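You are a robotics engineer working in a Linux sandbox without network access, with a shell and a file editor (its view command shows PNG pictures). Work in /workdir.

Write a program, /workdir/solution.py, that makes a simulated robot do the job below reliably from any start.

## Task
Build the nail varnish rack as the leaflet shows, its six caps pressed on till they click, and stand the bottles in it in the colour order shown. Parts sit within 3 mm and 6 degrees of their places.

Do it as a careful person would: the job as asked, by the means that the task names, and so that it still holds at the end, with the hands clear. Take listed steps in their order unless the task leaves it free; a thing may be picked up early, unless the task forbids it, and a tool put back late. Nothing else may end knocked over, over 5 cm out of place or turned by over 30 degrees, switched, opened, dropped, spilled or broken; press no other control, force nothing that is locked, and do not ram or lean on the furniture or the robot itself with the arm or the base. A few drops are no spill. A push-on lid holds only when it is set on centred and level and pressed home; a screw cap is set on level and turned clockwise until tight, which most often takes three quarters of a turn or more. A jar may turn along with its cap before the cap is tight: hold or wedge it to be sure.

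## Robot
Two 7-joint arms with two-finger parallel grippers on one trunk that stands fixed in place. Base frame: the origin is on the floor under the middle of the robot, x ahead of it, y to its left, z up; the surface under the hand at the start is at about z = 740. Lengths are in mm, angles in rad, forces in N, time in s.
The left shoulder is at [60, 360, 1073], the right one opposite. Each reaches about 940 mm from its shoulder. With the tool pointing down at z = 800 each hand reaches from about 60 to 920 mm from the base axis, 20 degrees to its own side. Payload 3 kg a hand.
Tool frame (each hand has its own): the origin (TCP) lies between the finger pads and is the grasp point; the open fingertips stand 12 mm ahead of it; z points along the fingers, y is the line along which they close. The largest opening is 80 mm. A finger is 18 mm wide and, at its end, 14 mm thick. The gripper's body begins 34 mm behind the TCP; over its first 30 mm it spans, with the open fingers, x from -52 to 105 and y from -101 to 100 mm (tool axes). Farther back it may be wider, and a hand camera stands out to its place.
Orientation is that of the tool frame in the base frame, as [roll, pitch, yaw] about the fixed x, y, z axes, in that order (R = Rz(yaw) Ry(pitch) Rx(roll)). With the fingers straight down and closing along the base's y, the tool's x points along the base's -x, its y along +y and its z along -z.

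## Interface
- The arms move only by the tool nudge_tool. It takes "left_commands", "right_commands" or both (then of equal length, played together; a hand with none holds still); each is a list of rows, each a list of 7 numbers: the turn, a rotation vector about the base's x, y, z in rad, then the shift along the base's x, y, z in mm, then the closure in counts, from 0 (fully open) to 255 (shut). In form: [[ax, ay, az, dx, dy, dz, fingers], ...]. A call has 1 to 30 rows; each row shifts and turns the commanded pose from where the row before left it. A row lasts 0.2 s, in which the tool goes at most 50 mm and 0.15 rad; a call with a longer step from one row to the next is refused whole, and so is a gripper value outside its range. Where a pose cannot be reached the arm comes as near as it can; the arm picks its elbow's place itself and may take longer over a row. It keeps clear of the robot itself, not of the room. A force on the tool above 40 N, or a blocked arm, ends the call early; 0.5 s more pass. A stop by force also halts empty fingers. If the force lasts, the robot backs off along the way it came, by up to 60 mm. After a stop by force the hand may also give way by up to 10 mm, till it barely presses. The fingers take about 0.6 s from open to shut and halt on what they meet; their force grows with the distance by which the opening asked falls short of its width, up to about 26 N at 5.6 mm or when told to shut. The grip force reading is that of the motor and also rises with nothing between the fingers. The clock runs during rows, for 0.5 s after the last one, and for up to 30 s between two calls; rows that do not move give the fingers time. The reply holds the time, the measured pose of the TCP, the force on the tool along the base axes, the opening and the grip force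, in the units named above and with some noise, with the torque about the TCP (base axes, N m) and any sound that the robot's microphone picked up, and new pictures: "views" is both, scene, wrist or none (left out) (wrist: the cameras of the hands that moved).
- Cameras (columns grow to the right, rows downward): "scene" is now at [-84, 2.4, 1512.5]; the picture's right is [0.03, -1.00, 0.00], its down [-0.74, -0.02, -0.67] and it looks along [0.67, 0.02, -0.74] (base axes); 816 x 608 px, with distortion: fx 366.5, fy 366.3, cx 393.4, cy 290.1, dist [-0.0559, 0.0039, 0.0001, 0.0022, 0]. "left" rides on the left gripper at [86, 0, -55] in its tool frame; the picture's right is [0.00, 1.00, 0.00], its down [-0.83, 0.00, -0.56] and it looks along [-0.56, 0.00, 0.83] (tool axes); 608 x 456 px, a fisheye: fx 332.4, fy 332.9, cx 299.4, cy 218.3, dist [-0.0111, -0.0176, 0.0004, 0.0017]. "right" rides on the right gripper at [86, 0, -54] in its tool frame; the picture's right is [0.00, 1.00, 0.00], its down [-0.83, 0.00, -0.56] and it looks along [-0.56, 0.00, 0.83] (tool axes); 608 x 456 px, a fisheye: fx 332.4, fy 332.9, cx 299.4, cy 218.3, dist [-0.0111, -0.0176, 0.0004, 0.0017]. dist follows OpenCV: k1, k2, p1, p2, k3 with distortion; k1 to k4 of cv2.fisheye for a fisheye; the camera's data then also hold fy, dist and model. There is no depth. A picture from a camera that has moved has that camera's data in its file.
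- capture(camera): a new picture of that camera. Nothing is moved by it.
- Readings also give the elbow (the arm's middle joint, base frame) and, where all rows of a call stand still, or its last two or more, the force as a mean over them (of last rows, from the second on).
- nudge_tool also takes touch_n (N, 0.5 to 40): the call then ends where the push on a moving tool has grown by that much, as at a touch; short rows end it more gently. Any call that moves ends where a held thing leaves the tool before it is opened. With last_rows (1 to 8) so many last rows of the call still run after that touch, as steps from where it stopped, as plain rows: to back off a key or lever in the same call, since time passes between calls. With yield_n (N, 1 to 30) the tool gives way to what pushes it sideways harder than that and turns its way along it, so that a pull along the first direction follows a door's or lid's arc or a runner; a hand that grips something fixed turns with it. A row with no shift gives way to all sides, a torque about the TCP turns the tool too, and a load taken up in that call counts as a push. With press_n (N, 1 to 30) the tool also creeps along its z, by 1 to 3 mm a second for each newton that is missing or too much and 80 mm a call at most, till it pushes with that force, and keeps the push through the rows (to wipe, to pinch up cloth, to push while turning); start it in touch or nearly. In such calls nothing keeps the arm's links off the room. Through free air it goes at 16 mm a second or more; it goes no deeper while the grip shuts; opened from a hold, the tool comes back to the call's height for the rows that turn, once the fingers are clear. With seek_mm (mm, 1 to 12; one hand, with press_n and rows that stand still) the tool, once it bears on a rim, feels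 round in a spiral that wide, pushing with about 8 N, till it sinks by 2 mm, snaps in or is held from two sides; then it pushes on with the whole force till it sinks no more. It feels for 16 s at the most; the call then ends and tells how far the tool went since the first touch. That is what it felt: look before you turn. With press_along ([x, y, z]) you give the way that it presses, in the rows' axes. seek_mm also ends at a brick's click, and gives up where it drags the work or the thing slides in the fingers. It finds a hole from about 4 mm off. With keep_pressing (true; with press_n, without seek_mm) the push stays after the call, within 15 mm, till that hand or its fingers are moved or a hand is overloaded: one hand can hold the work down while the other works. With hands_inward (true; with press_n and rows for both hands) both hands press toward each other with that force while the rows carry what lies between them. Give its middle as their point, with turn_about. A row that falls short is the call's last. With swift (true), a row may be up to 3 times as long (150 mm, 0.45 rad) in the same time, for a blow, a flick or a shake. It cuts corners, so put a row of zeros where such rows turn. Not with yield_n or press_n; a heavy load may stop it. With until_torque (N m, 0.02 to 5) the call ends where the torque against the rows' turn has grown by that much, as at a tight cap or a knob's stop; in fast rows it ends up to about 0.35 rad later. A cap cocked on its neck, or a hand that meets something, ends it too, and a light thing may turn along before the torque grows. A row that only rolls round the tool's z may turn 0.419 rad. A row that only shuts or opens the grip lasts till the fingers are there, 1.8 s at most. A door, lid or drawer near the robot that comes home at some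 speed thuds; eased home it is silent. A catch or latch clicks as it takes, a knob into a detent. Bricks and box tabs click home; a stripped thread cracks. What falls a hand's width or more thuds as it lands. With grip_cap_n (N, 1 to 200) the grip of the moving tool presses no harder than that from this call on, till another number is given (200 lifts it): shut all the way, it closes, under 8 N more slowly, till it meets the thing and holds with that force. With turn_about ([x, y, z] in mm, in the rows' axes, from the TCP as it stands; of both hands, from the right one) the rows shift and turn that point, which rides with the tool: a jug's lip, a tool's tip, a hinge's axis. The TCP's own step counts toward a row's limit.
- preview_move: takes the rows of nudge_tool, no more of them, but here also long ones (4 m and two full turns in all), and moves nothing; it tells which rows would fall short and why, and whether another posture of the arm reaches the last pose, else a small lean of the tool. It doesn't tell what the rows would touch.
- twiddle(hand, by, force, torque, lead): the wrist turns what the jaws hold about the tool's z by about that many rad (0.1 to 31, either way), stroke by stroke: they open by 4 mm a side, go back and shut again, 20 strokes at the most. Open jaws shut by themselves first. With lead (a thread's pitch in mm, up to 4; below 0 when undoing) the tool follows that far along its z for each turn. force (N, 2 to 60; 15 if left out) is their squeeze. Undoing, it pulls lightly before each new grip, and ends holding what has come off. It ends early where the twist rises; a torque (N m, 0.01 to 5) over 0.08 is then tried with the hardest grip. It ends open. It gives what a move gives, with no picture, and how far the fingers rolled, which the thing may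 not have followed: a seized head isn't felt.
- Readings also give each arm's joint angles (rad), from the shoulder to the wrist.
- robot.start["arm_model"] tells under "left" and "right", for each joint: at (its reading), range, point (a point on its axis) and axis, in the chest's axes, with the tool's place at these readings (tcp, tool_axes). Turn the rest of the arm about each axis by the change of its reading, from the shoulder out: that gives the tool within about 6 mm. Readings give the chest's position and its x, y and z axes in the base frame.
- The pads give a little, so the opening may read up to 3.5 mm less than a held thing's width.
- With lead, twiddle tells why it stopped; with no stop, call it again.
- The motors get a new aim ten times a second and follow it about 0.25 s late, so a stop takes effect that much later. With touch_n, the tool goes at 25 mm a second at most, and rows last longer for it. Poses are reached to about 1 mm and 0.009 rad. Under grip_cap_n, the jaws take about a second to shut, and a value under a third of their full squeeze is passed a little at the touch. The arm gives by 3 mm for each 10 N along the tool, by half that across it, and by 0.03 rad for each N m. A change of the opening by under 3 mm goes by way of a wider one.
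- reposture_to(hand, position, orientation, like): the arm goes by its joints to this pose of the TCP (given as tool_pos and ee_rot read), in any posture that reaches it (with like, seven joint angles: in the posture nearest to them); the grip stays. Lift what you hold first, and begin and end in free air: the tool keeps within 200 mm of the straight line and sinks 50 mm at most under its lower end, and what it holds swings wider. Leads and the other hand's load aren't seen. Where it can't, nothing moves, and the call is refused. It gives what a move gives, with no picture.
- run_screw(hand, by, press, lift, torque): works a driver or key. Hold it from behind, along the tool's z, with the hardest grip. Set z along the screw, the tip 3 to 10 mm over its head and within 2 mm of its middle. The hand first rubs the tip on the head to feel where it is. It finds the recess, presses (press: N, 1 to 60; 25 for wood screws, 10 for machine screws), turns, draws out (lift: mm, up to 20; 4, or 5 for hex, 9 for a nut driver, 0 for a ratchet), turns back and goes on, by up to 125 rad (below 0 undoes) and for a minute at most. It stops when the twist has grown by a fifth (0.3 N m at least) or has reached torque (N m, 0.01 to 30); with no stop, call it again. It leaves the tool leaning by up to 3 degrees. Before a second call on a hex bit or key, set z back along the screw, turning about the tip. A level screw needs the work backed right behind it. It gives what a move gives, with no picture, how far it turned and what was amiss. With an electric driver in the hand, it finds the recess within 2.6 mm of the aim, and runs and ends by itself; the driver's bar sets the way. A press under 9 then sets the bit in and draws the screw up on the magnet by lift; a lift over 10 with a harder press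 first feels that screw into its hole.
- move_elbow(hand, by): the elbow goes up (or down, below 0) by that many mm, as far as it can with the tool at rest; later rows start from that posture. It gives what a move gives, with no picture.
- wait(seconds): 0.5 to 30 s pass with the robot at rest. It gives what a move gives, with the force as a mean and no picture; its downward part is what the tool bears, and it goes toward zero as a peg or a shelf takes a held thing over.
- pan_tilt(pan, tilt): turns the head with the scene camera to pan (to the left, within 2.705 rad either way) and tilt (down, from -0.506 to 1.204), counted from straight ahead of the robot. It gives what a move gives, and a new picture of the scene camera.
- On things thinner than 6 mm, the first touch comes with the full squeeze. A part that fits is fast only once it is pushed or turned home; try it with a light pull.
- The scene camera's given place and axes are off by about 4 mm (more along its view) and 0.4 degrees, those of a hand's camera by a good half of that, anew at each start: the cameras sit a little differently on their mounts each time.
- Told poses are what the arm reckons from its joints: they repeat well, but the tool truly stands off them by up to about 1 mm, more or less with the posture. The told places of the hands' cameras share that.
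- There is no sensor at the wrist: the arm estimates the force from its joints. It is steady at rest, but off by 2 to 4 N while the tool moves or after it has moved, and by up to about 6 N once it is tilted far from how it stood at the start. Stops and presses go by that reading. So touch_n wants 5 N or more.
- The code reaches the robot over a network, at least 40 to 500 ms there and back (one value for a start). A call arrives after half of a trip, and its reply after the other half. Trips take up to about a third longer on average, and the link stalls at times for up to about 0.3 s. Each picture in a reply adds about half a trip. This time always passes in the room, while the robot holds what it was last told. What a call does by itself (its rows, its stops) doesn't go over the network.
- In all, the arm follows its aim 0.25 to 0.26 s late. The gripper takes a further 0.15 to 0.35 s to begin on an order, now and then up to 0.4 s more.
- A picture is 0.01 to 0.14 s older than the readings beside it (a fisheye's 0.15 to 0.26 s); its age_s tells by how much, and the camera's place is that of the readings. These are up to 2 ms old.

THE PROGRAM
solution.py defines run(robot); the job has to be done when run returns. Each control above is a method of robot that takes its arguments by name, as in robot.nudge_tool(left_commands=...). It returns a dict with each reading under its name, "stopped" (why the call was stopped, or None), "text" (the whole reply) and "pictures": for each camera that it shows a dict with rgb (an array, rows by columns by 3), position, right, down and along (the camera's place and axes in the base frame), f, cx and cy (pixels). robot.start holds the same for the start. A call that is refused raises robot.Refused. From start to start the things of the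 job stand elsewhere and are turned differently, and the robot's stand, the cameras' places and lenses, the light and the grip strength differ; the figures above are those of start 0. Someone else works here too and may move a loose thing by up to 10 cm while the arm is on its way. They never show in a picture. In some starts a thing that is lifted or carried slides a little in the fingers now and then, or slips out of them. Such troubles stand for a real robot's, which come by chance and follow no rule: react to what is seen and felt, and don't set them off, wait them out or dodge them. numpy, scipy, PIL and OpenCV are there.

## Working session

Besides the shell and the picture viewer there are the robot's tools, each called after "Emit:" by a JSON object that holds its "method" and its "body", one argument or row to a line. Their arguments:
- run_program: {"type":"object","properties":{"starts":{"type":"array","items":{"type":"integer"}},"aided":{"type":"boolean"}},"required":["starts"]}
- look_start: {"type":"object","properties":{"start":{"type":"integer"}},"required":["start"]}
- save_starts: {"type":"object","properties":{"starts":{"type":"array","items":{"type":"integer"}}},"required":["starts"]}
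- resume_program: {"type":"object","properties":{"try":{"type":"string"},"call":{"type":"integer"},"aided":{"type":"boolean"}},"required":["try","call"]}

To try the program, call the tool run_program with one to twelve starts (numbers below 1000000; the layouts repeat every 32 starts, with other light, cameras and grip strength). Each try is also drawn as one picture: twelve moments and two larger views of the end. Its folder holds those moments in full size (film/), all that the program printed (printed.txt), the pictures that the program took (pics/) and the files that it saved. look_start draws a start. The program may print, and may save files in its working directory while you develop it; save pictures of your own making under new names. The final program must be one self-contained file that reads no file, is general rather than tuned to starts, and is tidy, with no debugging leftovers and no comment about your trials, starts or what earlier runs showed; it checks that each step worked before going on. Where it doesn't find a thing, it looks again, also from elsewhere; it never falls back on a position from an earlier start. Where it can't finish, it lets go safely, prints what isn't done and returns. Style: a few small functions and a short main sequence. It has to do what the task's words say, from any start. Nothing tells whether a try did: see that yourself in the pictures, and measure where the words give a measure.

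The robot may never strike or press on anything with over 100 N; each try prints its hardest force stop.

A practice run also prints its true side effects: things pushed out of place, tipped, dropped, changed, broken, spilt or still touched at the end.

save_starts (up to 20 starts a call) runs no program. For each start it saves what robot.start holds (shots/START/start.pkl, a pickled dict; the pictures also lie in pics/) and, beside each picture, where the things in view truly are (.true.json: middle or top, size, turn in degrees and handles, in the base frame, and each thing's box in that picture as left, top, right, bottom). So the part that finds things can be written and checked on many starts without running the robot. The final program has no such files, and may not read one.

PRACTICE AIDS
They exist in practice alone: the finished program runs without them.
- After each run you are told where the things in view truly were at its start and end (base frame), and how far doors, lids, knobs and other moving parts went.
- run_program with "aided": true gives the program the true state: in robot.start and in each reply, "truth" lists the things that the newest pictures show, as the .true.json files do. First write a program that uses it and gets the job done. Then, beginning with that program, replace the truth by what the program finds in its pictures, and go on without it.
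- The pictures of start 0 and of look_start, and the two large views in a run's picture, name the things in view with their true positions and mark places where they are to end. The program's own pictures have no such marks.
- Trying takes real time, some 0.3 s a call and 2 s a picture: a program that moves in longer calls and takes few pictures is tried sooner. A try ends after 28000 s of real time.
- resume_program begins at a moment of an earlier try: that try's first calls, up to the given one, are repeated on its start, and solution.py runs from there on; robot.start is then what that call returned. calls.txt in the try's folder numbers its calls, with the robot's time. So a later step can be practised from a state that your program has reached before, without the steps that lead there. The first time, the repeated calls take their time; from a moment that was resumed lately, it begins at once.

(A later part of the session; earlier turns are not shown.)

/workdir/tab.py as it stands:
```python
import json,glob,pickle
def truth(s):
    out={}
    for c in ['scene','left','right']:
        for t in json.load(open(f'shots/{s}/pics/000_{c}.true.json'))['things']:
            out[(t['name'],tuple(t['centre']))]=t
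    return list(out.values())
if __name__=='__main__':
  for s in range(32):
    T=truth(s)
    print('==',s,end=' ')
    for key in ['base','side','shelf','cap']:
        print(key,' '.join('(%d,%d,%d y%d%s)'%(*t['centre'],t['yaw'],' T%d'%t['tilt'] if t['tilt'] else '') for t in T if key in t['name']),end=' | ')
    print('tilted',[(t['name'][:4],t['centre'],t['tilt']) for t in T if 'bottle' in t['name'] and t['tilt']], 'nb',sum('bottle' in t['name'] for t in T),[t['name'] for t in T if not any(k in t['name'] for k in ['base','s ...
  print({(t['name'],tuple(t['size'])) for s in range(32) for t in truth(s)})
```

View /workdir/pics/m0.png

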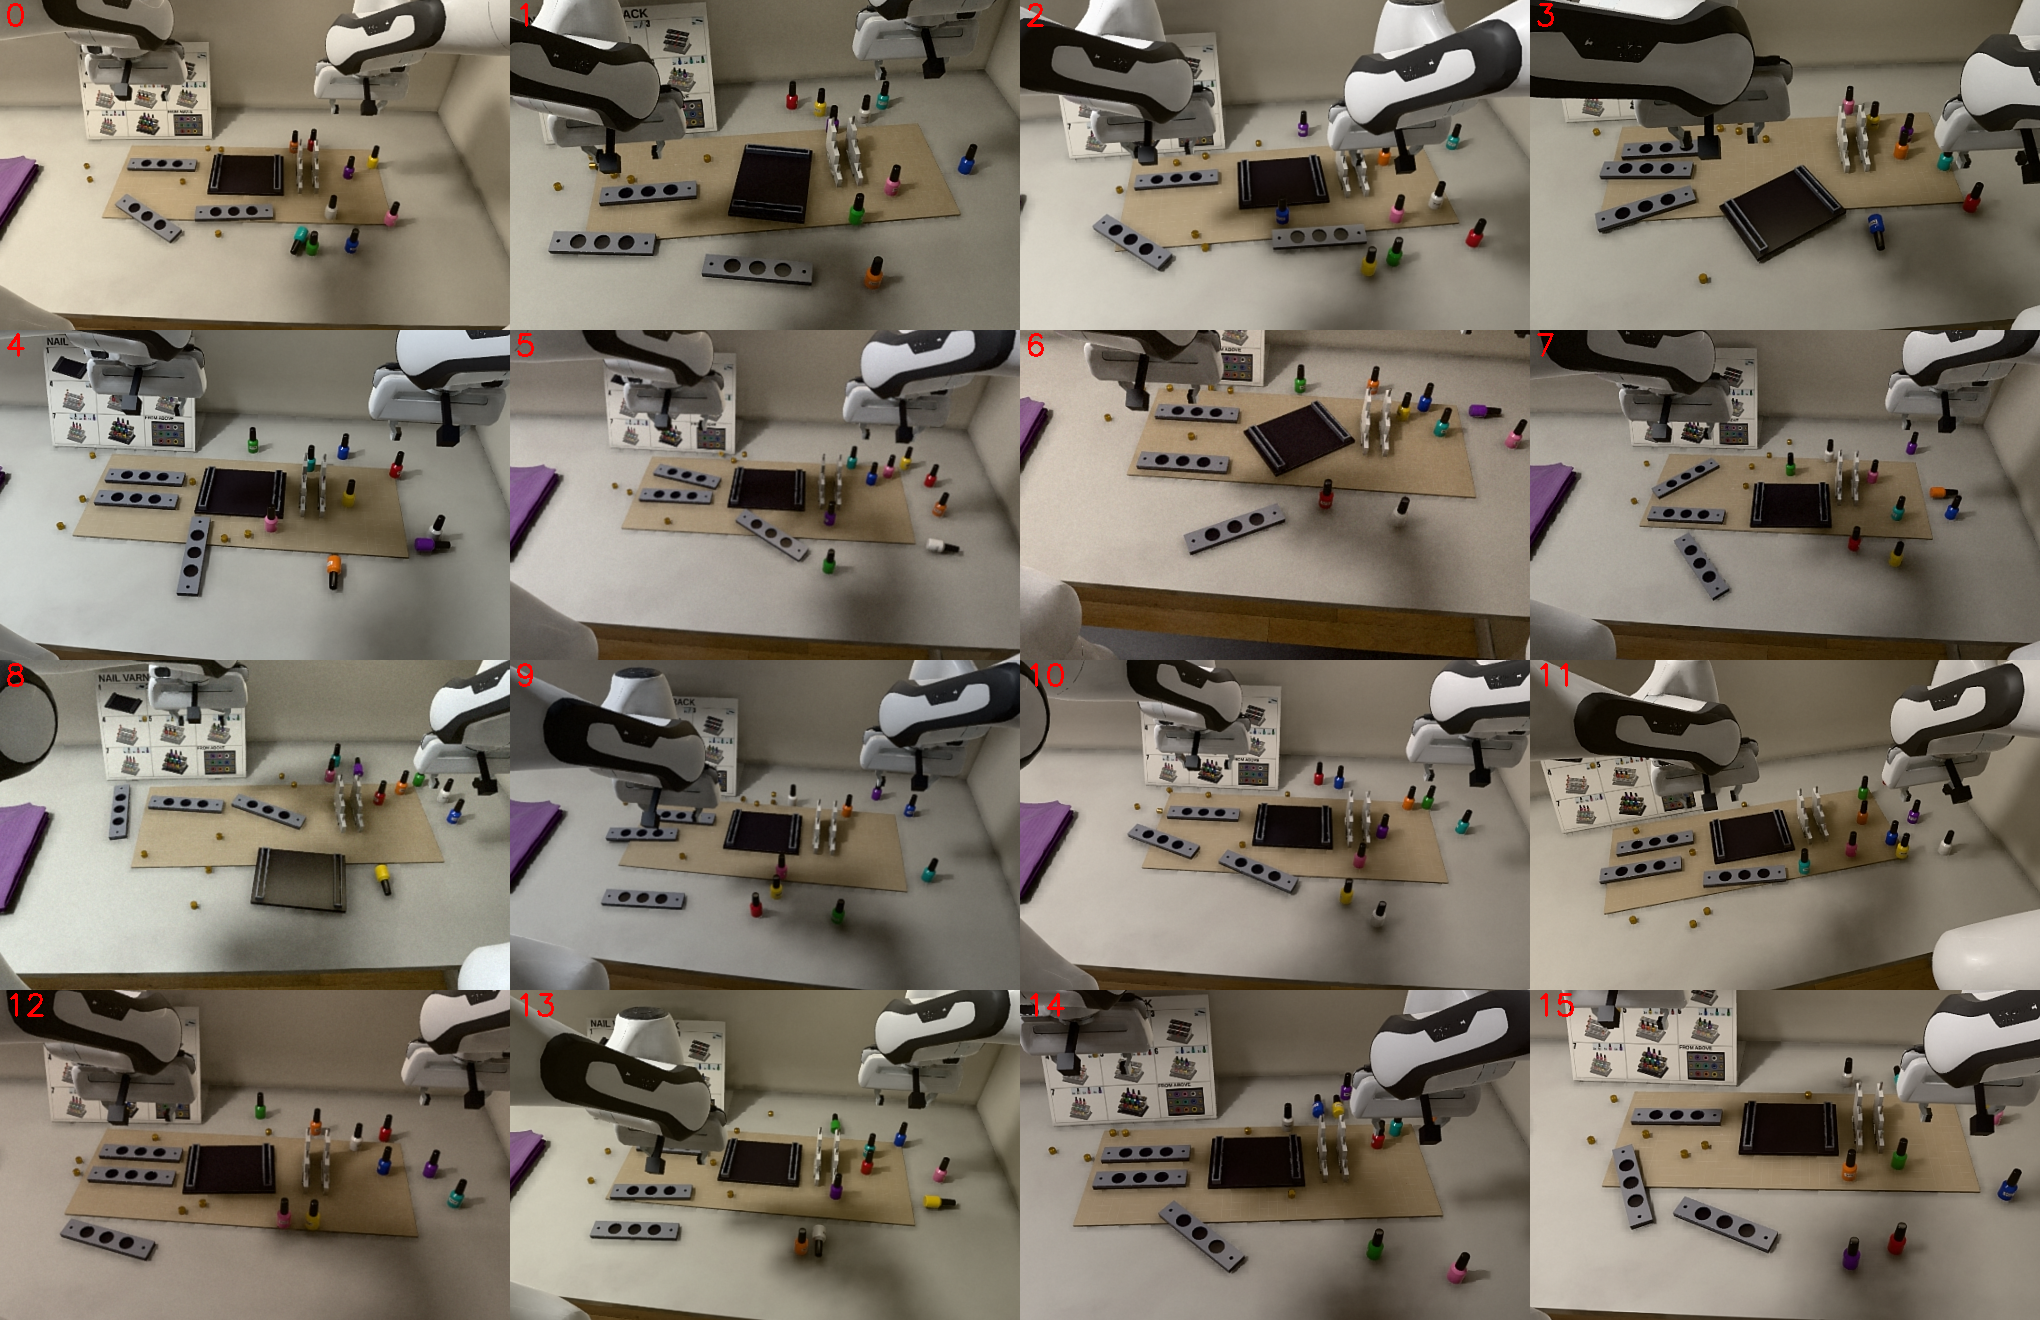

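View /workdir/pics/m1.png

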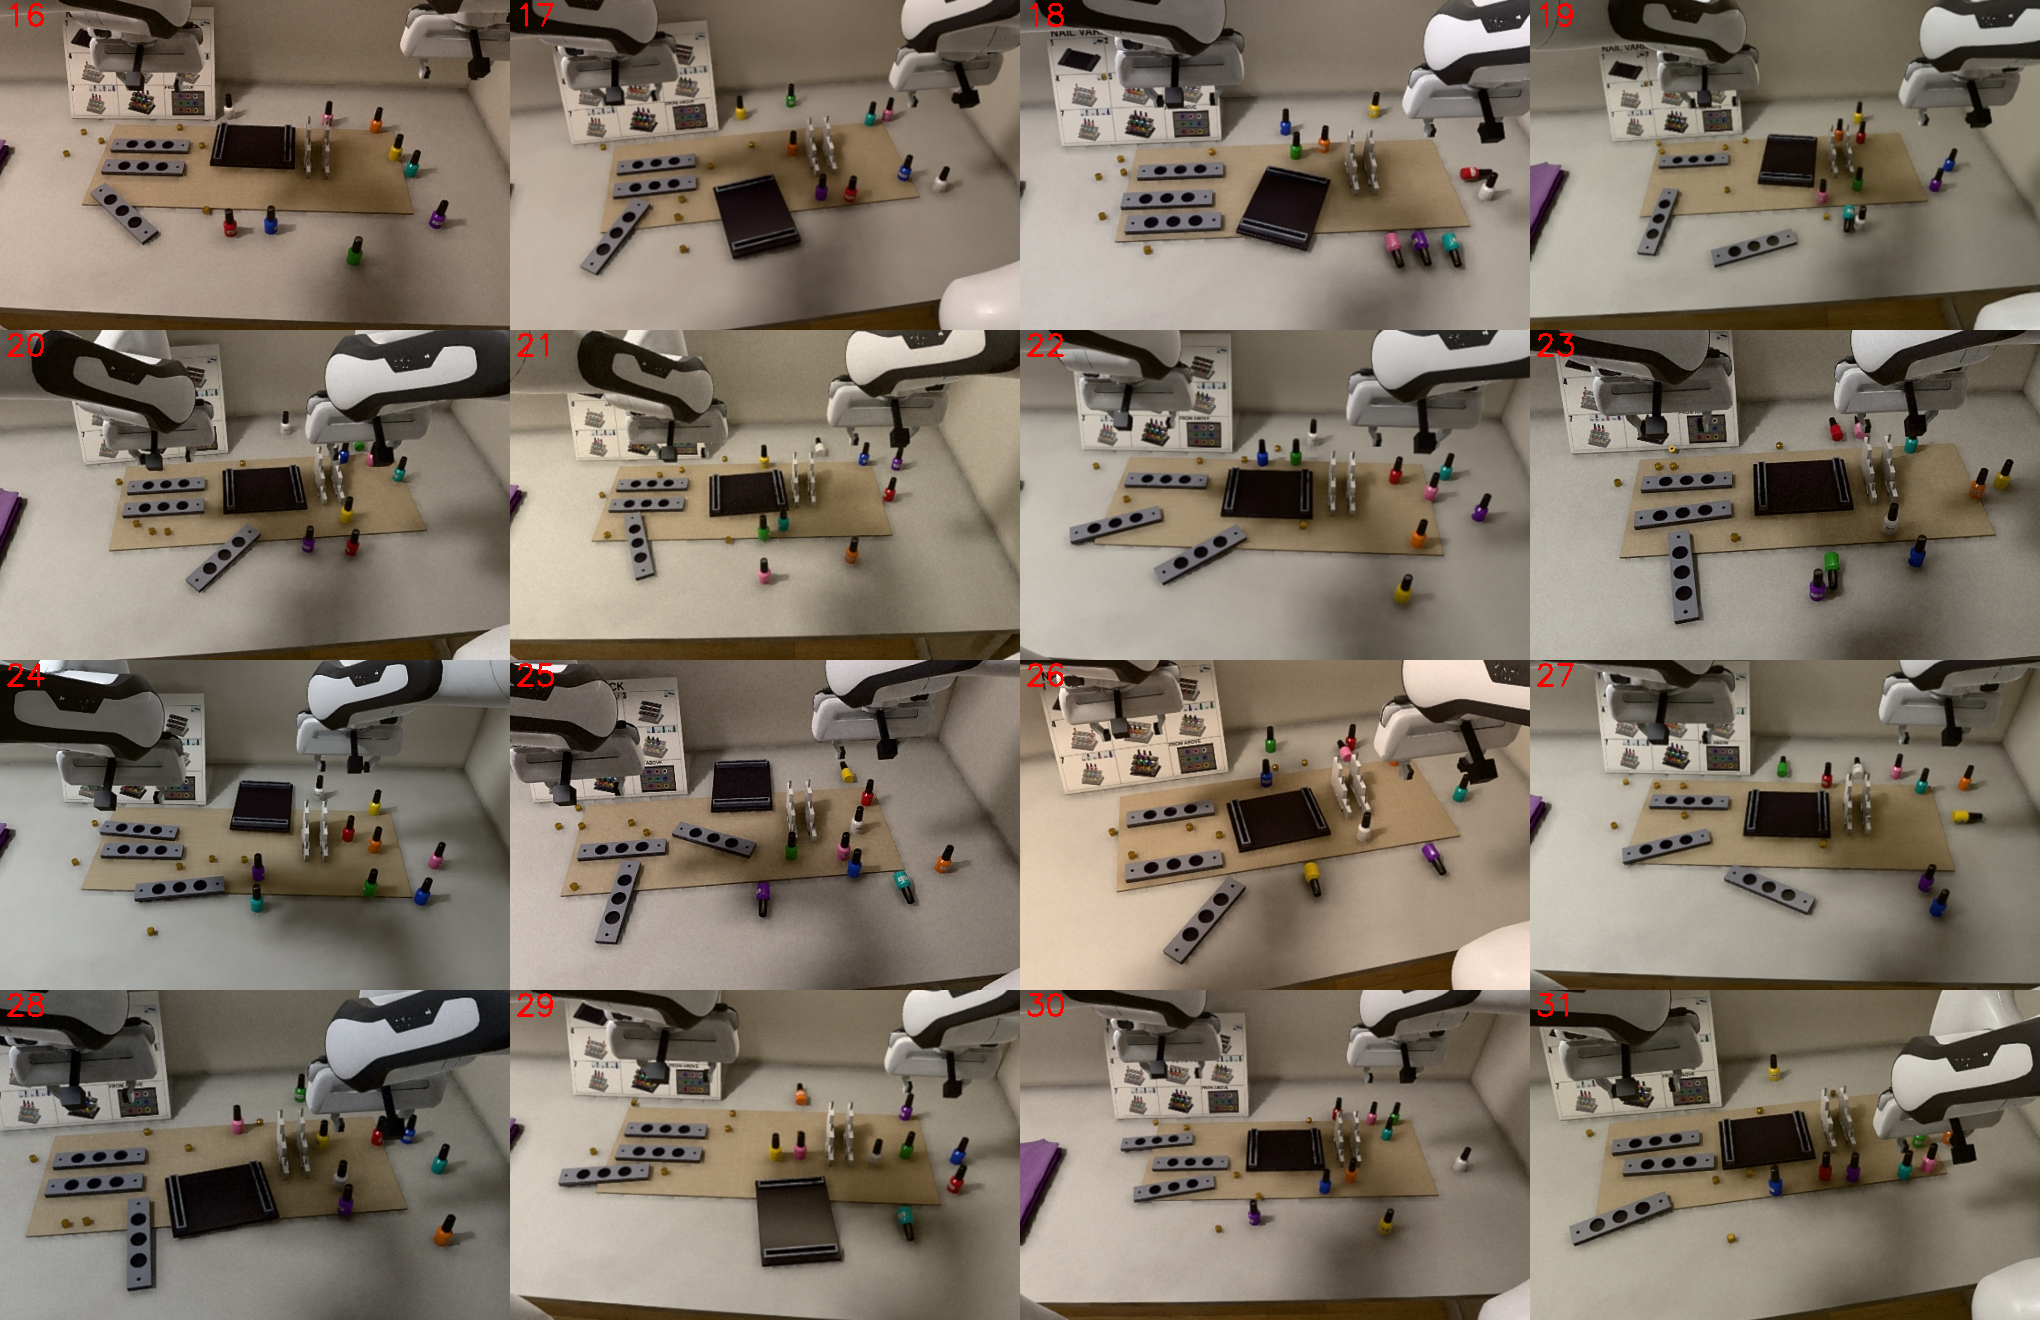

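```bash
cd /workdir; mkdir -p dev; cat > dev/lib0.py <<'E'
import numpy as np, cv2, pickle, time
from scipy.spatial.transform import Rotation as Rot
DOWN=np.diag([-1.,1,-1])
def Rz(a): return Rot.from_rotvec([0,0,a]).as_matrix()
def Ry(a): return Rot.from_rotvec([0,a,0]).as_matrix()
def Rx(a): return Rot.from_rotvec([a,0,0]).as_matrix()
rad=np.radians
class Bot:
    def __init__(s,robot):
        s.r=robot; s.last=robot.start; s.grip={'left':0,'right':0}; s.shots=[]
    def pose(s,h):
        return np.array(s.last[h+'_tool_pos']),Rot.from_euler('xyz',s.last[h+'_ee_rot']).as_matrix()
    def rows(s,h,rows,**k):
        for i in range(0,len(rows),30):
            s.last=s.r.nudge_tool(**{h+'_commands':[[float(x) for x in r] for r in rows[i:i+30]]},**k)
            if s.last['stopped']: print('STOP',s.last['stopped']); break
        return s.last
    def go(s,h,p,R=None,step=45,g=None,**k):
        p0,R0=s.pose(h)
        if g is not None: s.grip[h]=g
        w=np.zeros(3) if R is None else Rot.from_matrix(R@R0.T).as_rotvec()
        d=np.array(p,float)-p0
        n=int(max(1,np.ceil(np.linalg.norm(d)/step),np.ceil(np.linalg.norm(w)/.14)))
        return s.rows(h,[[*w/n,*d/n,s.grip[h]]]*n,**k)
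    def by(s,h,d,step=45,**k):
        d=np.array(d,float); n=int(max(1,np.ceil(np.linalg.norm(d)/step)))
        return s.rows(h,[[0,0,0,*d/n,s.grip[h]]]*n,**k)
    def fingers(s,h,g,**k):
        s.grip[h]=g
        return s.rows(h,[[0,0,0,0,0,0,g]],**k)
    def shot(s,h,name):
        r=s.r.capture(camera=h); p=dict(r['pictures'][h]); p['name']=name;p['truth']=r.get('truth')
        if h!='scene': p['tool']=s.pose(h)
        s.shots.append(p); pickle.dump(s.shots,open('shots.pkl','wb'))
        return p
    def look(s,h,target,R,dist,name,up=10):
        a=rad(34-up); ray=R@np.array([-np.sin(a),0,np.cos(a)])
        cam=np.array(target)-dist*ray
        p=cam-R@np.array([86,0,-55.])
        s.go(h,p,R); print(name,'want',p.round(1),'got',s.pose(h)[0],s.last[h+'_joint angles'])
        return s.shot(h,name)
    def say(s,h,tag=''):
        L=s.last; print(tag,'t',L['time'],L[h+'_tool_pos'],L[h+'_ee_rot'],'F',L[h+'_contact_force'],'T',L[h+'_wrist_torque'],'gap',L[h+'_finger_gap'],L[h+'_grasp_force'],L['stopped'],[l for l in L['text'].split('\n') if not l.startswith(('left_','right_','chest','head','time'))])
E
cat dev/lib0.py > solution.py; cat >> solution.py <<'E'
def run(robot):
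    import os; print(os.getcwd(), os.listdir('.'), [a for a in dir(robot)])
    b=Bot(robot)
    b.go('right',[500,-450,1100])
    b.go('left',[500,400,1100])
    print(b.last['text']); print(b.last.keys())
    b.look('left',[930,420,900],Ry(rad(-45))@DOWN,330,'leaflet')
    b.look('left',[910,320,810],Ry(rad(-35))@DOWN,170,'leaflet')
    b.look('left',[910,480,810],Ry(rad(-35))@DOWN,170,'leaflet')
    b.look('left',[930,480,920],Ry(rad(-45))@DOWN,170,'leaflet')
    b.look('left',[930,340,920],Ry(rad(-45))@DOWN,170,'leaflet')
    b.go('left',[650,400,1000],DOWN)
    b.look('left',[720,335,755],DOWN,170,'shelf')
    b.look('left',[715,574,747],DOWN,120,'cap')
    b.go('left',[650,400,1000],DOWN)
    b.look('left',[688,75,757],DOWN,240,'base')
    b.look('left',[688,160,757],DOWN,150,'base')
    b.go('left',[650,200,1000],DOWN)
    b.look('left',[688,-78,800],Rz(rad(-90))@Ry(rad(-25))@DOWN,220,'side')
    b.look('left',[688,75,757],Rz(rad(-90))@DOWN,240,'base')
    b.go('left',[500,500,1100],DOWN)
    b.look('right',[688,-100,800],DOWN,200,'sides')
    b.look('right',[694,-222,790],Ry(rad(-25))@DOWN,190,'bottle')
    b.go('right',[500,-450,1100],DOWN)
    b.shot('scene','scene')
    print(b.shots[-1]['truth'])
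E
```

```text
(no output)
```

Emit:
{"method": "run_program", "body": {
  "starts": [0],
  "aided": true
}}

```text
start 0: the program ran to its end; ended at 53 s after 34 calls; force stops 0; side effects: none; picture: runs/004_start0/film.png
truly, at the start (base frame, mm): rack base middle [688.0, 75.0, 757.0], turned -90.0 degrees; stepped rack side middle [688.0, -78.0, 798.0], turned -90.0 degrees; stepped rack side middle [688.0, -124.0, 798.0], turned -90.0 degrees; rack shelf middle [516.0, 330.0, 752.0], turned 58.0 degrees; red varnish bottle middle [814.0, -123.0, 784.0], turned -36.0 degrees; orange varnish bottle middle [804.0, -66.0, 784.0], turned -87.0 degrees; yellow varnish bottle middle [741.0, -300.0, 784.0], turned 66.0 degrees; rack shelf middle [540.0, 101.0, 752.0], turned -86.0 degrees; green varnish bottle middle [432.0, -101.0, 778.0], turned 106.0 degrees; teal varnish bottle middle [452.0, -67.0, 755.0], turned -112.0 degrees; blue varnish bottle middle [442.0, -198.0, 778.0], turned -69.0 degrees; rack shelf middle [720.0, 335.0, 752.0], turned -90.0 degrees; purple varnish bottle middle [694.0, -222.0, 784.0], turned -42.0 degrees; pink varnish bottle middle [525.0, -311.0, 784.0], turned -40.0 degrees; white varnish bottle middle [543.0, -156.0, 784.0], turned 87.0 degrees; gold end cap middle [715.0, 574.0, 747.0], turned 163.0 degrees
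truly, at the end (base frame, mm): rack base middle [688.0, 75.0, 757.0], turned -90.0 degrees; stepped rack side middle [688.0, -78.0, 798.0], turned -90.0 degrees; stepped rack side middle [688.0, -124.0, 798.0], turned -90.0 degrees; rack shelf middle [516.0, 330.0, 752.0], turned 58.0 degrees; red varnish bottle middle [814.0, -123.0, 784.0], turned -36.0 degrees; orange varnish bottle middle [804.0, -66.0, 784.0], turned -87.0 degrees; yellow varnish bottle middle [741.0, -300.0, 784.0], turned 66.0 degrees; rack shelf middle [540.0, 101.0, 752.0], turned -86.0 degrees; green varnish bottle middle [432.0, -101.0, 778.0], turned 106.0 degrees; teal varnish bottle middle [452.0, -67.0, 755.0], turned -112.0 degrees; blue varnish bottle middle [442.0, -198.0, 778.0], turned -69.0 degrees; rack shelf middle [720.0, 335.0, 752.0], turned -90.0 degrees; purple varnish bottle middle [694.0, -222.0, 784.0], turned -42.0 degrees; pink varnish bottle middle [525.0, -311.0, 784.0], turned -40.0 degrees; white varnish bottle middle [543.0, -156.0, 784.0], turned 87.0 degrees; gold end cap middle [715.0, 574.0, 747.0], turned 163.0 degrees
1.649, -0.068, 0.934, 0.426]
bottle want [ 651.8 -222.   901.1] got [ 651.1 -221.3  900.7] [0.342, 0.33, -0.145, 2.281, -0.37, 0.113, 0.578]
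[{'name': 'rack base', 'centre': [688.0, 75.0, 757.0], 'size': [216.0, 160.0, 23.0], 'yaw': -90.0, 'tilt': 0, 'foot_top_z': [746.0, 769.0]}, {'name': 'stepped rack side', 'centre': [688.0, -78.0, 798.0], 'size': [10.0, 138.0, 104.0], 'yaw': -90.0, 'tilt': 0, 'foot_top_z': [746.0, 850.0]}, {'name': 'stepped rack side', 'centre': [688.0, -124.0, 798.0], 'size': [10.0, 138.0, 104.0], 'yaw': -90.0, 'tilt': 0, 'foot_top_z': [746.0, 850.0]}, {'name': 'rack shelf', 'centre': [516.0, 330.0, 752.0], 'size': [206.0, 44.0, 13.0], 'yaw': 58.0, 'tilt': 5, 'foot_top_z': [740.0, 765.0]}, {'name': 'red varnish bottle', 'centre': [814.0, -123.0, 784.0], 'size': [30.0, 30.0, 76.0], 'yaw': -36.0, 'tilt': 0, 'foot_top_z': [746.0, 822.0]}, {'name': 'orange varnish bottle', 'centre': [804.0, -66.0, 784.0], 'size': [30.0, 30.0, 76.0], 'yaw': -87.0, 'tilt': 0, 'foot_top_z': [746.0, 822.0]}, {'name': 'yellow varnish bottle', 'centre': [741.0, -300.0, 784.0], 'size': [30.0, 30.0, 76.0], 'yaw': 66.0, 'tilt': 0, 'foot_top_z': [746.0, 822.0]}, {'name': 'rack shelf', 'centre': [540.0, 101.0, 752.0], 'size': [206.0, 44.0, 13.0], 'yaw': -86.0, 'tilt': 0, 'foot_top_z': [746.0, 759.0]}, {'name': 'green varnish bottle', 'centre': [432.0, -101.0, 778.0], 'size': [30.0, 30.0, 76.0], 'yaw': 106.0, 'tilt': 0, 'foot_top_z': [740.0, 816.0]}, {'name': 'teal varnish bottle', 'centre': [452.0, -67.0, 755.0], 'size': [30.0, 30.0, 76.0], 'yaw': -112.0, 'tilt': 90, 'foot_top_z': [734.0, 776.0]}, {'name': 'blue varnish bottle', 'centre': [442.0, -198.0, 778.0], 'size': [30.0, 30.0, 76.0], 'yaw': -69.0, 'tilt': 0, 'foot_top_z': [740.0, 816.0]}, {'name': 'rack shelf', 'centre': [720.0, 335.0, 752.0], 'size': [206.0, 44.0, 13.0], 'yaw': -90.0, 'tilt': 0, 'foot_top_z': [746.0, 759.0]}, {'name': 'purple varnish bottle', 'centre':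 [694.0, -222.0, 784.0], 'size': [30.0, 30.0, 76.0], 'yaw': -42.0, 'tilt': 0, 'foot_top_z': [746.0, 822.0]}, {'name': 'pink varnish bottle', 'centre': [525.0, -311.0, 784.0], 'size': [30.0, 30.0, 76.0], 'yaw': -40.0, 'tilt': 0, 'foot_top_z': [746.0, 822.0]}, {'name': 'white varnish bottle', 'centre': [543.0, -156.0, 784.0], 'size': [30.0, 30.0, 76.0], 'yaw': 87.0, 'tilt': 0, 'foot_top_z': [746.0, 822.0]}, {'name': 'gold end cap', 'centre': [715.0, 574.0, 747.0], 'size': [16.0, 16.0, 14.0], 'yaw': 163.0, 'tilt': 0, 'foot_top_z': [740.0, 754.0]}]
```

```bash
cd /workdir; ls runs/004_start0 runs/004_start0/pics runs/004_start0/film | head -80 | tr '\n' ' '; head -c 4000 runs/004_start0/printed.txt; head -5 runs/004_start0/calls.txt | cut -c1-300; python3 -c "
import pickle,cv2,numpy as np
S=pickle.load(open('runs/004_start0/shots.pkl','rb'))
ims=[s['rgb'][::-1,::-1,::-1] for s in S[:-1]]
cv2.imwrite('pics/a.png',cv2.resize(np.vstack([np.hstack([ims[3],ims[4]]),np.hstack([ims[2],ims[1]])]),None,fx=1.5,fy=1.5,interpolation=cv2.INTER_CUBIC))
cv2.imwrite('pics/b.png',np.vstack([np.hstack([ims[0],ims[5],ims[6]]),np.hstack(ims[7:10]),np.hstack(ims[10:13])]))
"
```

```text
runs/004_start0: calls.txt film film.png pics printed.txt shots.pkl solution.py  runs/004_start0/film: 00_0s.png 01_7s.png 02_12s.png 03_19s.png 04_27s.png 05_33s.png 06_33s.png 07_38s.png 08_47s.png 09_52s.png 10_53s.png 11_53s.png  runs/004_start0/pics: 000_left.json 000_left.png 000_right.json 000_right.png 000_scene.json 000_scene.png 005_left.json 005_left.png 007_left.json 007_left.png 010_left.json 010_left.png 012_left.json 012_left.png 014_left.json 014_left.png 018_left.json 018_left.png 020_left.json 020_left.png 024_left.json 024_left.png 026_left.json 026_left.png 030_left.json 030_left.png 033_left.json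 033_left.png 037_right.json 037_right.png 039_right.json 039_right.png 042_scene.json 042_scene.png /workdir/runs/004_start0 ['.link', 'solution.py', 'printed.txt', 'pics'] ['Refused', '__class__', '__delattr__', '__dict__', '__dir__', '__doc__', '__eq__', '__firstlineno__', '__format__', '__ge__', '__getattr__', '__getattribute__', '__getstate__', '__gt__', '__hash__', '__init__', '__init_subclass__', '__le__', '__lt__', '__module__', '__ne__', '__new__', '__reduce__', '__reduce_ex__', '__repr__', '__setattr__', '__sizeof__', '__static_attributes__', '__str__', '__subclasshook__', '__weakref__', '_answer', '_n', 'start']
time: 4.5
left_tool_pos: [499.4, 399.6, 1100.1]
left_ee_rot: [-3.14, 0.002, -3.141]
left_contact_force: [1.2, -1.4, 0.6]
left_wrist_torque: [0.2, 0.12, 0.1]
left_finger_gap: 80.0
left_grasp_force: 0.1
left_joint angles: [-0.002, -0.347, -0.082, 2.363, -0.028, 1.122, -0.066]
left_elbow: [30.0, 367.1, 1397.9]
right_tool_pos: [501.4, -449.7, 1099.1]
right_ee_rot: [-3.14, -0.002, -3.14]
right_contact_force: [-0.3, -1.4, 0.1]
right_wrist_torque: [0.09, -0.13, 0.04]
right_finger_gap: 80.0
right_grasp_force: 0.0
right_joint angles: [-0.024, -0.319, -0.162, 2.335, -0.058, 1.122, -0.155]
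right_elbow: [38.1, -373.1, 1398.9]
left joints allow a turn about the tool's z of: [4.363, -2.269]
chest position: [0.2, -0.1, 1073.1]
chest axes: [[1.0, 0.0001, -0.0002], [-0.0001, 1.0, 0.0001], [0.0002, -0.0001, 1.0]]
head pan, tilt: [0.031, 0.831]
dict_keys(['stopped', 'text', 'time', 'left_tool_pos', 'left_ee_rot', 'left_contact_force', 'left_wrist_torque', 'left_finger_gap', 'left_grasp_force', 'left_joint angles', 'left_elbow', 'right_tool_pos', 'right_ee_rot', 'right_contact_force', 'right_wrist_torque', 'right_finger_gap', 'right_grasp_force', 'right_joint angles', 'right_elbow', "left joints allow a turn about the tool's z of", 'chest position', 'chest axes', 'head pan, tilt', 'truth', 'pictures'])
leaflet want [ 721.6  420.  1040.2] got [ 722.4  420.1 1040.2] [-0.134, 0.215, 0.141, 2.173, 0.724, -0.033, -0.744]
leaflet want [866.3 320.  901.8] got [865.6 320.5 901.7] [0.298, 0.834, -0.267, 1.525, 0.466, 0.208, -0.25]
leaflet want [866.3 480.  901.8] got [867.7 479.5 902.1] [-0.054, 0.841, -0.093, 1.461, 0.487, 0.265, -0.531]
leaflet want [ 871.   480.  1002.8] got [ 869.7  480.9 1001.3] [-0.113, 0.679, 0.0, 1.552, 0.531, 0.154, -0.607]
leaflet want [ 871.   340.  1002.8] got [ 871.5  339.7 1003.8] [0.26, 0.675, -0.234, 1.599, 0.494, 0.105, -0.33]
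shelf want [736.9 335.  855.3] got [737.1 334.6 855.5] [0.37, 0.7, -0.386, 1.682, 0.342, 0.826, -0.166]
cap want [752.2 574.  801.6] got [752.1 574.3 800.1] [-0.01, 0.944, -0.379, 1.403, 0.4, 0.874, -0.508]
base want [676.4  75.  921.3] got [675.7  74.3 921.6] [0.677, 0.576, -0.284, 1.667, 0.187, 0.93, 0.326]
base want [713. 160. 839.] got [713.4 160.  839.1] [0.539, 0.723, -0.281, 1.662, 0.271, 0.789, 0.136]
side want [688.  -13.2 930.8] got [687.7 -13.  931.2] [0.372, 0.627, 0.126, 1.602, 0.45, 0.768, -1.408]
base want [688.   86.6 921.3] got [688.1  86.4 921.7] [0.49, 0.574, -0.093, 1.644, 0.065, 0.925, -1.196]
sides want [ 692.7 -100.   927.7] got [ 692.9 -101.7  927.7] [0.302, 0.562, 0.101, 1.649, -0.068, 0.934, 0.426]
bottle want [ 651.8 -222.   901.1] got [ 651.1 -221.3  900.7] [0.342, 0.33, -0.145, 2.281, -0.37, 0.113, 0.578]
[{'name': 'rack base', 'centre': [688.0, 75.0, 757.0], 'size': [216.0, 160.0, 23.0], 'yaw': -90.0, 'tilt': 0, 'foot_top_z': [746.0, 769.0]}, {'name': 'stepped rack side', 'centre': [688.0, -78.0, 798.0], 'size': [10.0, 138.0, 104.0], 'yaw': -90.0, 'tilt': 0, 'foot_top_z': [746.0, 850.0]}, {'name': 'stepped rack side', 'centre': [688.0, -124.0, 798.0], 'size': [10.0, 138.0, 104.0], 'yaw': -90.0, 'tilt': 0, 'foot_top_z': [746.0, 850.0]}, {'name': 'rack shelf', 'centre': [516.0, 330.0, 752.0], 'size': [206.0, 44.0, 13.0], 'yaw': 58.0, 'tilt': 5, 'foot_top_z': [740.0, 765.0]}, {'name': 'red varnish bottle', 'centre': [814.0, -123.0, 784.0], 'size': [30.0, 30.0, 76.0], 'yaw': -36.0, 'tilt': 0, 'foot_top_z': [746.0, 822.0]}, {'name': 'orange varnish bottle1 2.9 s nudge_tool
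2 4.5 s nudge_tool
3 6.8 s nudge_tool
4 7.1 s capture
5 9.8 s nudge_tool
```

View /workdir/pics/a.png

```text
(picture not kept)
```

View /workdir/pics/b.png

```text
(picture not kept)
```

```bash
cd /workdir; cat > dev/cam0.py <<'E'
import numpy as np, cv2, pickle
class Cam:
    def __init__(s,p):
        s.p=p; s.rgb=p['rgb']; s.o=np.array(p['position'],float)
        R=np.array([p['right'],p['down'],p['along']],float); u,_,vt=np.linalg.svd(R); s.R=u@vt
        s.f=np.array([p['f'],p.get('fy',p['f'])]); s.c=np.array([p['cx'],p['cy']]); s.k=np.array(p['dist']); s.fish=p['model']=='fisheye'
        s.K=np.array([[s.f[0],0,s.c[0]],[0,s.f[1],s.c[1]],[0,0,1]])
    def px(s,P):
        P=np.asarray(P,float); q=(P-s.o)@s.R.T; k=s.k
        if s.fish:
            r=np.hypot(q[...,0],q[...,1])+1e-9; t=np.arctan2(r,q[...,2]); t2=t*t
            d=t*(1+t2*(k[0]+t2*(k[1]+t2*(k[2]+t2*k[3]))))
            return q[...,:2]*(d/r)[...,None]*s.f+s.c
        x=q[...,0]/q[...,2]; y=q[...,1]/q[...,2]; r2=x*x+y*y; g=1+r2*(k[0]+r2*(k[1]+r2*k[4]))
        return np.stack([x*g+2*k[2]*x*y+k[3]*(r2+2*x*x),y*g+k[2]*(r2+2*y*y)+2*k[3]*x*y],-1)*s.f+s.c
    def ray(s,uv):
        uv=np.asarray(uv,float); a=uv.reshape(-1,1,2)
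        n=(cv2.fisheye.undistortPoints(a,s.K,s.k) if s.fish else cv2.undistortPoints(a,s.K,s.k)).reshape(-1,2)
        d=np.c_[n,np.ones(len(n))]@s.R; d/=np.linalg.norm(d,axis=1)[:,None]
        return d.reshape(uv.shape[:-1]+(3,))
    def hit(s,uv,z):
        d=s.ray(uv); return s.o+d*((z-s.o[2])/d[...,2])[...,None]
    def plane(s,c,u,v,w,h,res):
        a=(np.arange(int(w*res))+.5)/res-w/2; b=(np.arange(int(h*res))+.5)/res-h/2
        P=np.array(c,float)+a[None,:,None]*np.array(u,float)+b[:,None,None]*np.array(v,float)
        m=s.px(P).astype(np.float32)
        return cv2.remap(s.rgb,m[...,0],m[...,1],cv2.INTER_CUBIC)
def grid(im,res,step=10):
    im=im.copy(); h,w=im.shape[:2]
    for k in range(-30,31):
        x=int(w/2+k*step*res); y=int(h/2+k*step*res)
        if 0<=x<w: im[::4,x]=(255,0,0) if k==0 else (0,255,0); cv2.putText(im,str(k*step),(x+2,10),0,.35,(255,255,0))
        if 0<=y<h: im[y,::4]=(255,0,0) if k==0 else (0,255,0); cv2.putText(im,str(k*step),(0,y-2),0,.35,(255,255,0))
    return im
def tile(ims,n):
    h=max(i.shape[0] for i in ims); w=max(i.shape[1] for i in ims)
    ims=[np.pad(i if i.ndim==3 else np.dstack([i]*3),((0,h-i.shape[0]),(0,w-i.shape[1]),(0,0))) for i in ims]
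    while len(ims)%n: ims.append(np.zeros_like(ims[0]))
    return np.vstack([np.hstack(ims[i:i+n]) for i in range(0,len(ims),n)])
def save(im,name='a'): cv2.imwrite(f'/workdir/pics/{name}.png',im[...,::-1] if im.ndim==3 else im)
E
cat > t.py <<'E'
import sys; sys.path.insert(0,'dev')
from cam0 import *
from tab import truth
ims=[]
for s in range(32):
    d=pickle.load(open(f'shots/{s}/start.pkl','rb'))
    sd=[t for t in truth(s) if 'side' in t['name']][0]['centre']
    c=Cam(d['pictures']['left'])
    ims.append(c.plane([sd[0]+215,sd[1]+78+280,800],[0,-1,0],[-.3,0,-.95],150,130,1.2))
save(tile(ims,8),'a')
S=[Cam(p) for p in pickle.load(open('runs/004_start0/shots.pkl','rb'))]
g=lambda im:(255*(im/255.)**.6).astype(np.uint8)
save(tile([grid(g(S[5].plane([720,335,759],[0,-1,0],[-1,0,0],230,110,4)),4),
grid(g(S[9].plane([688,-74,798],[-1,0,0],[0,0,-1],170,130,4)),4),
grid(g(S[7].plane([688,75,769],[0,-1,0],[-1,0,0],230,180,4)),4),
grid(g(S[10].plane([688,75,769],[0,-1,0],[-1,0,0],230,180,4)),4)],2),'b')
E
python3 t.py
```

```text
(no output)
```

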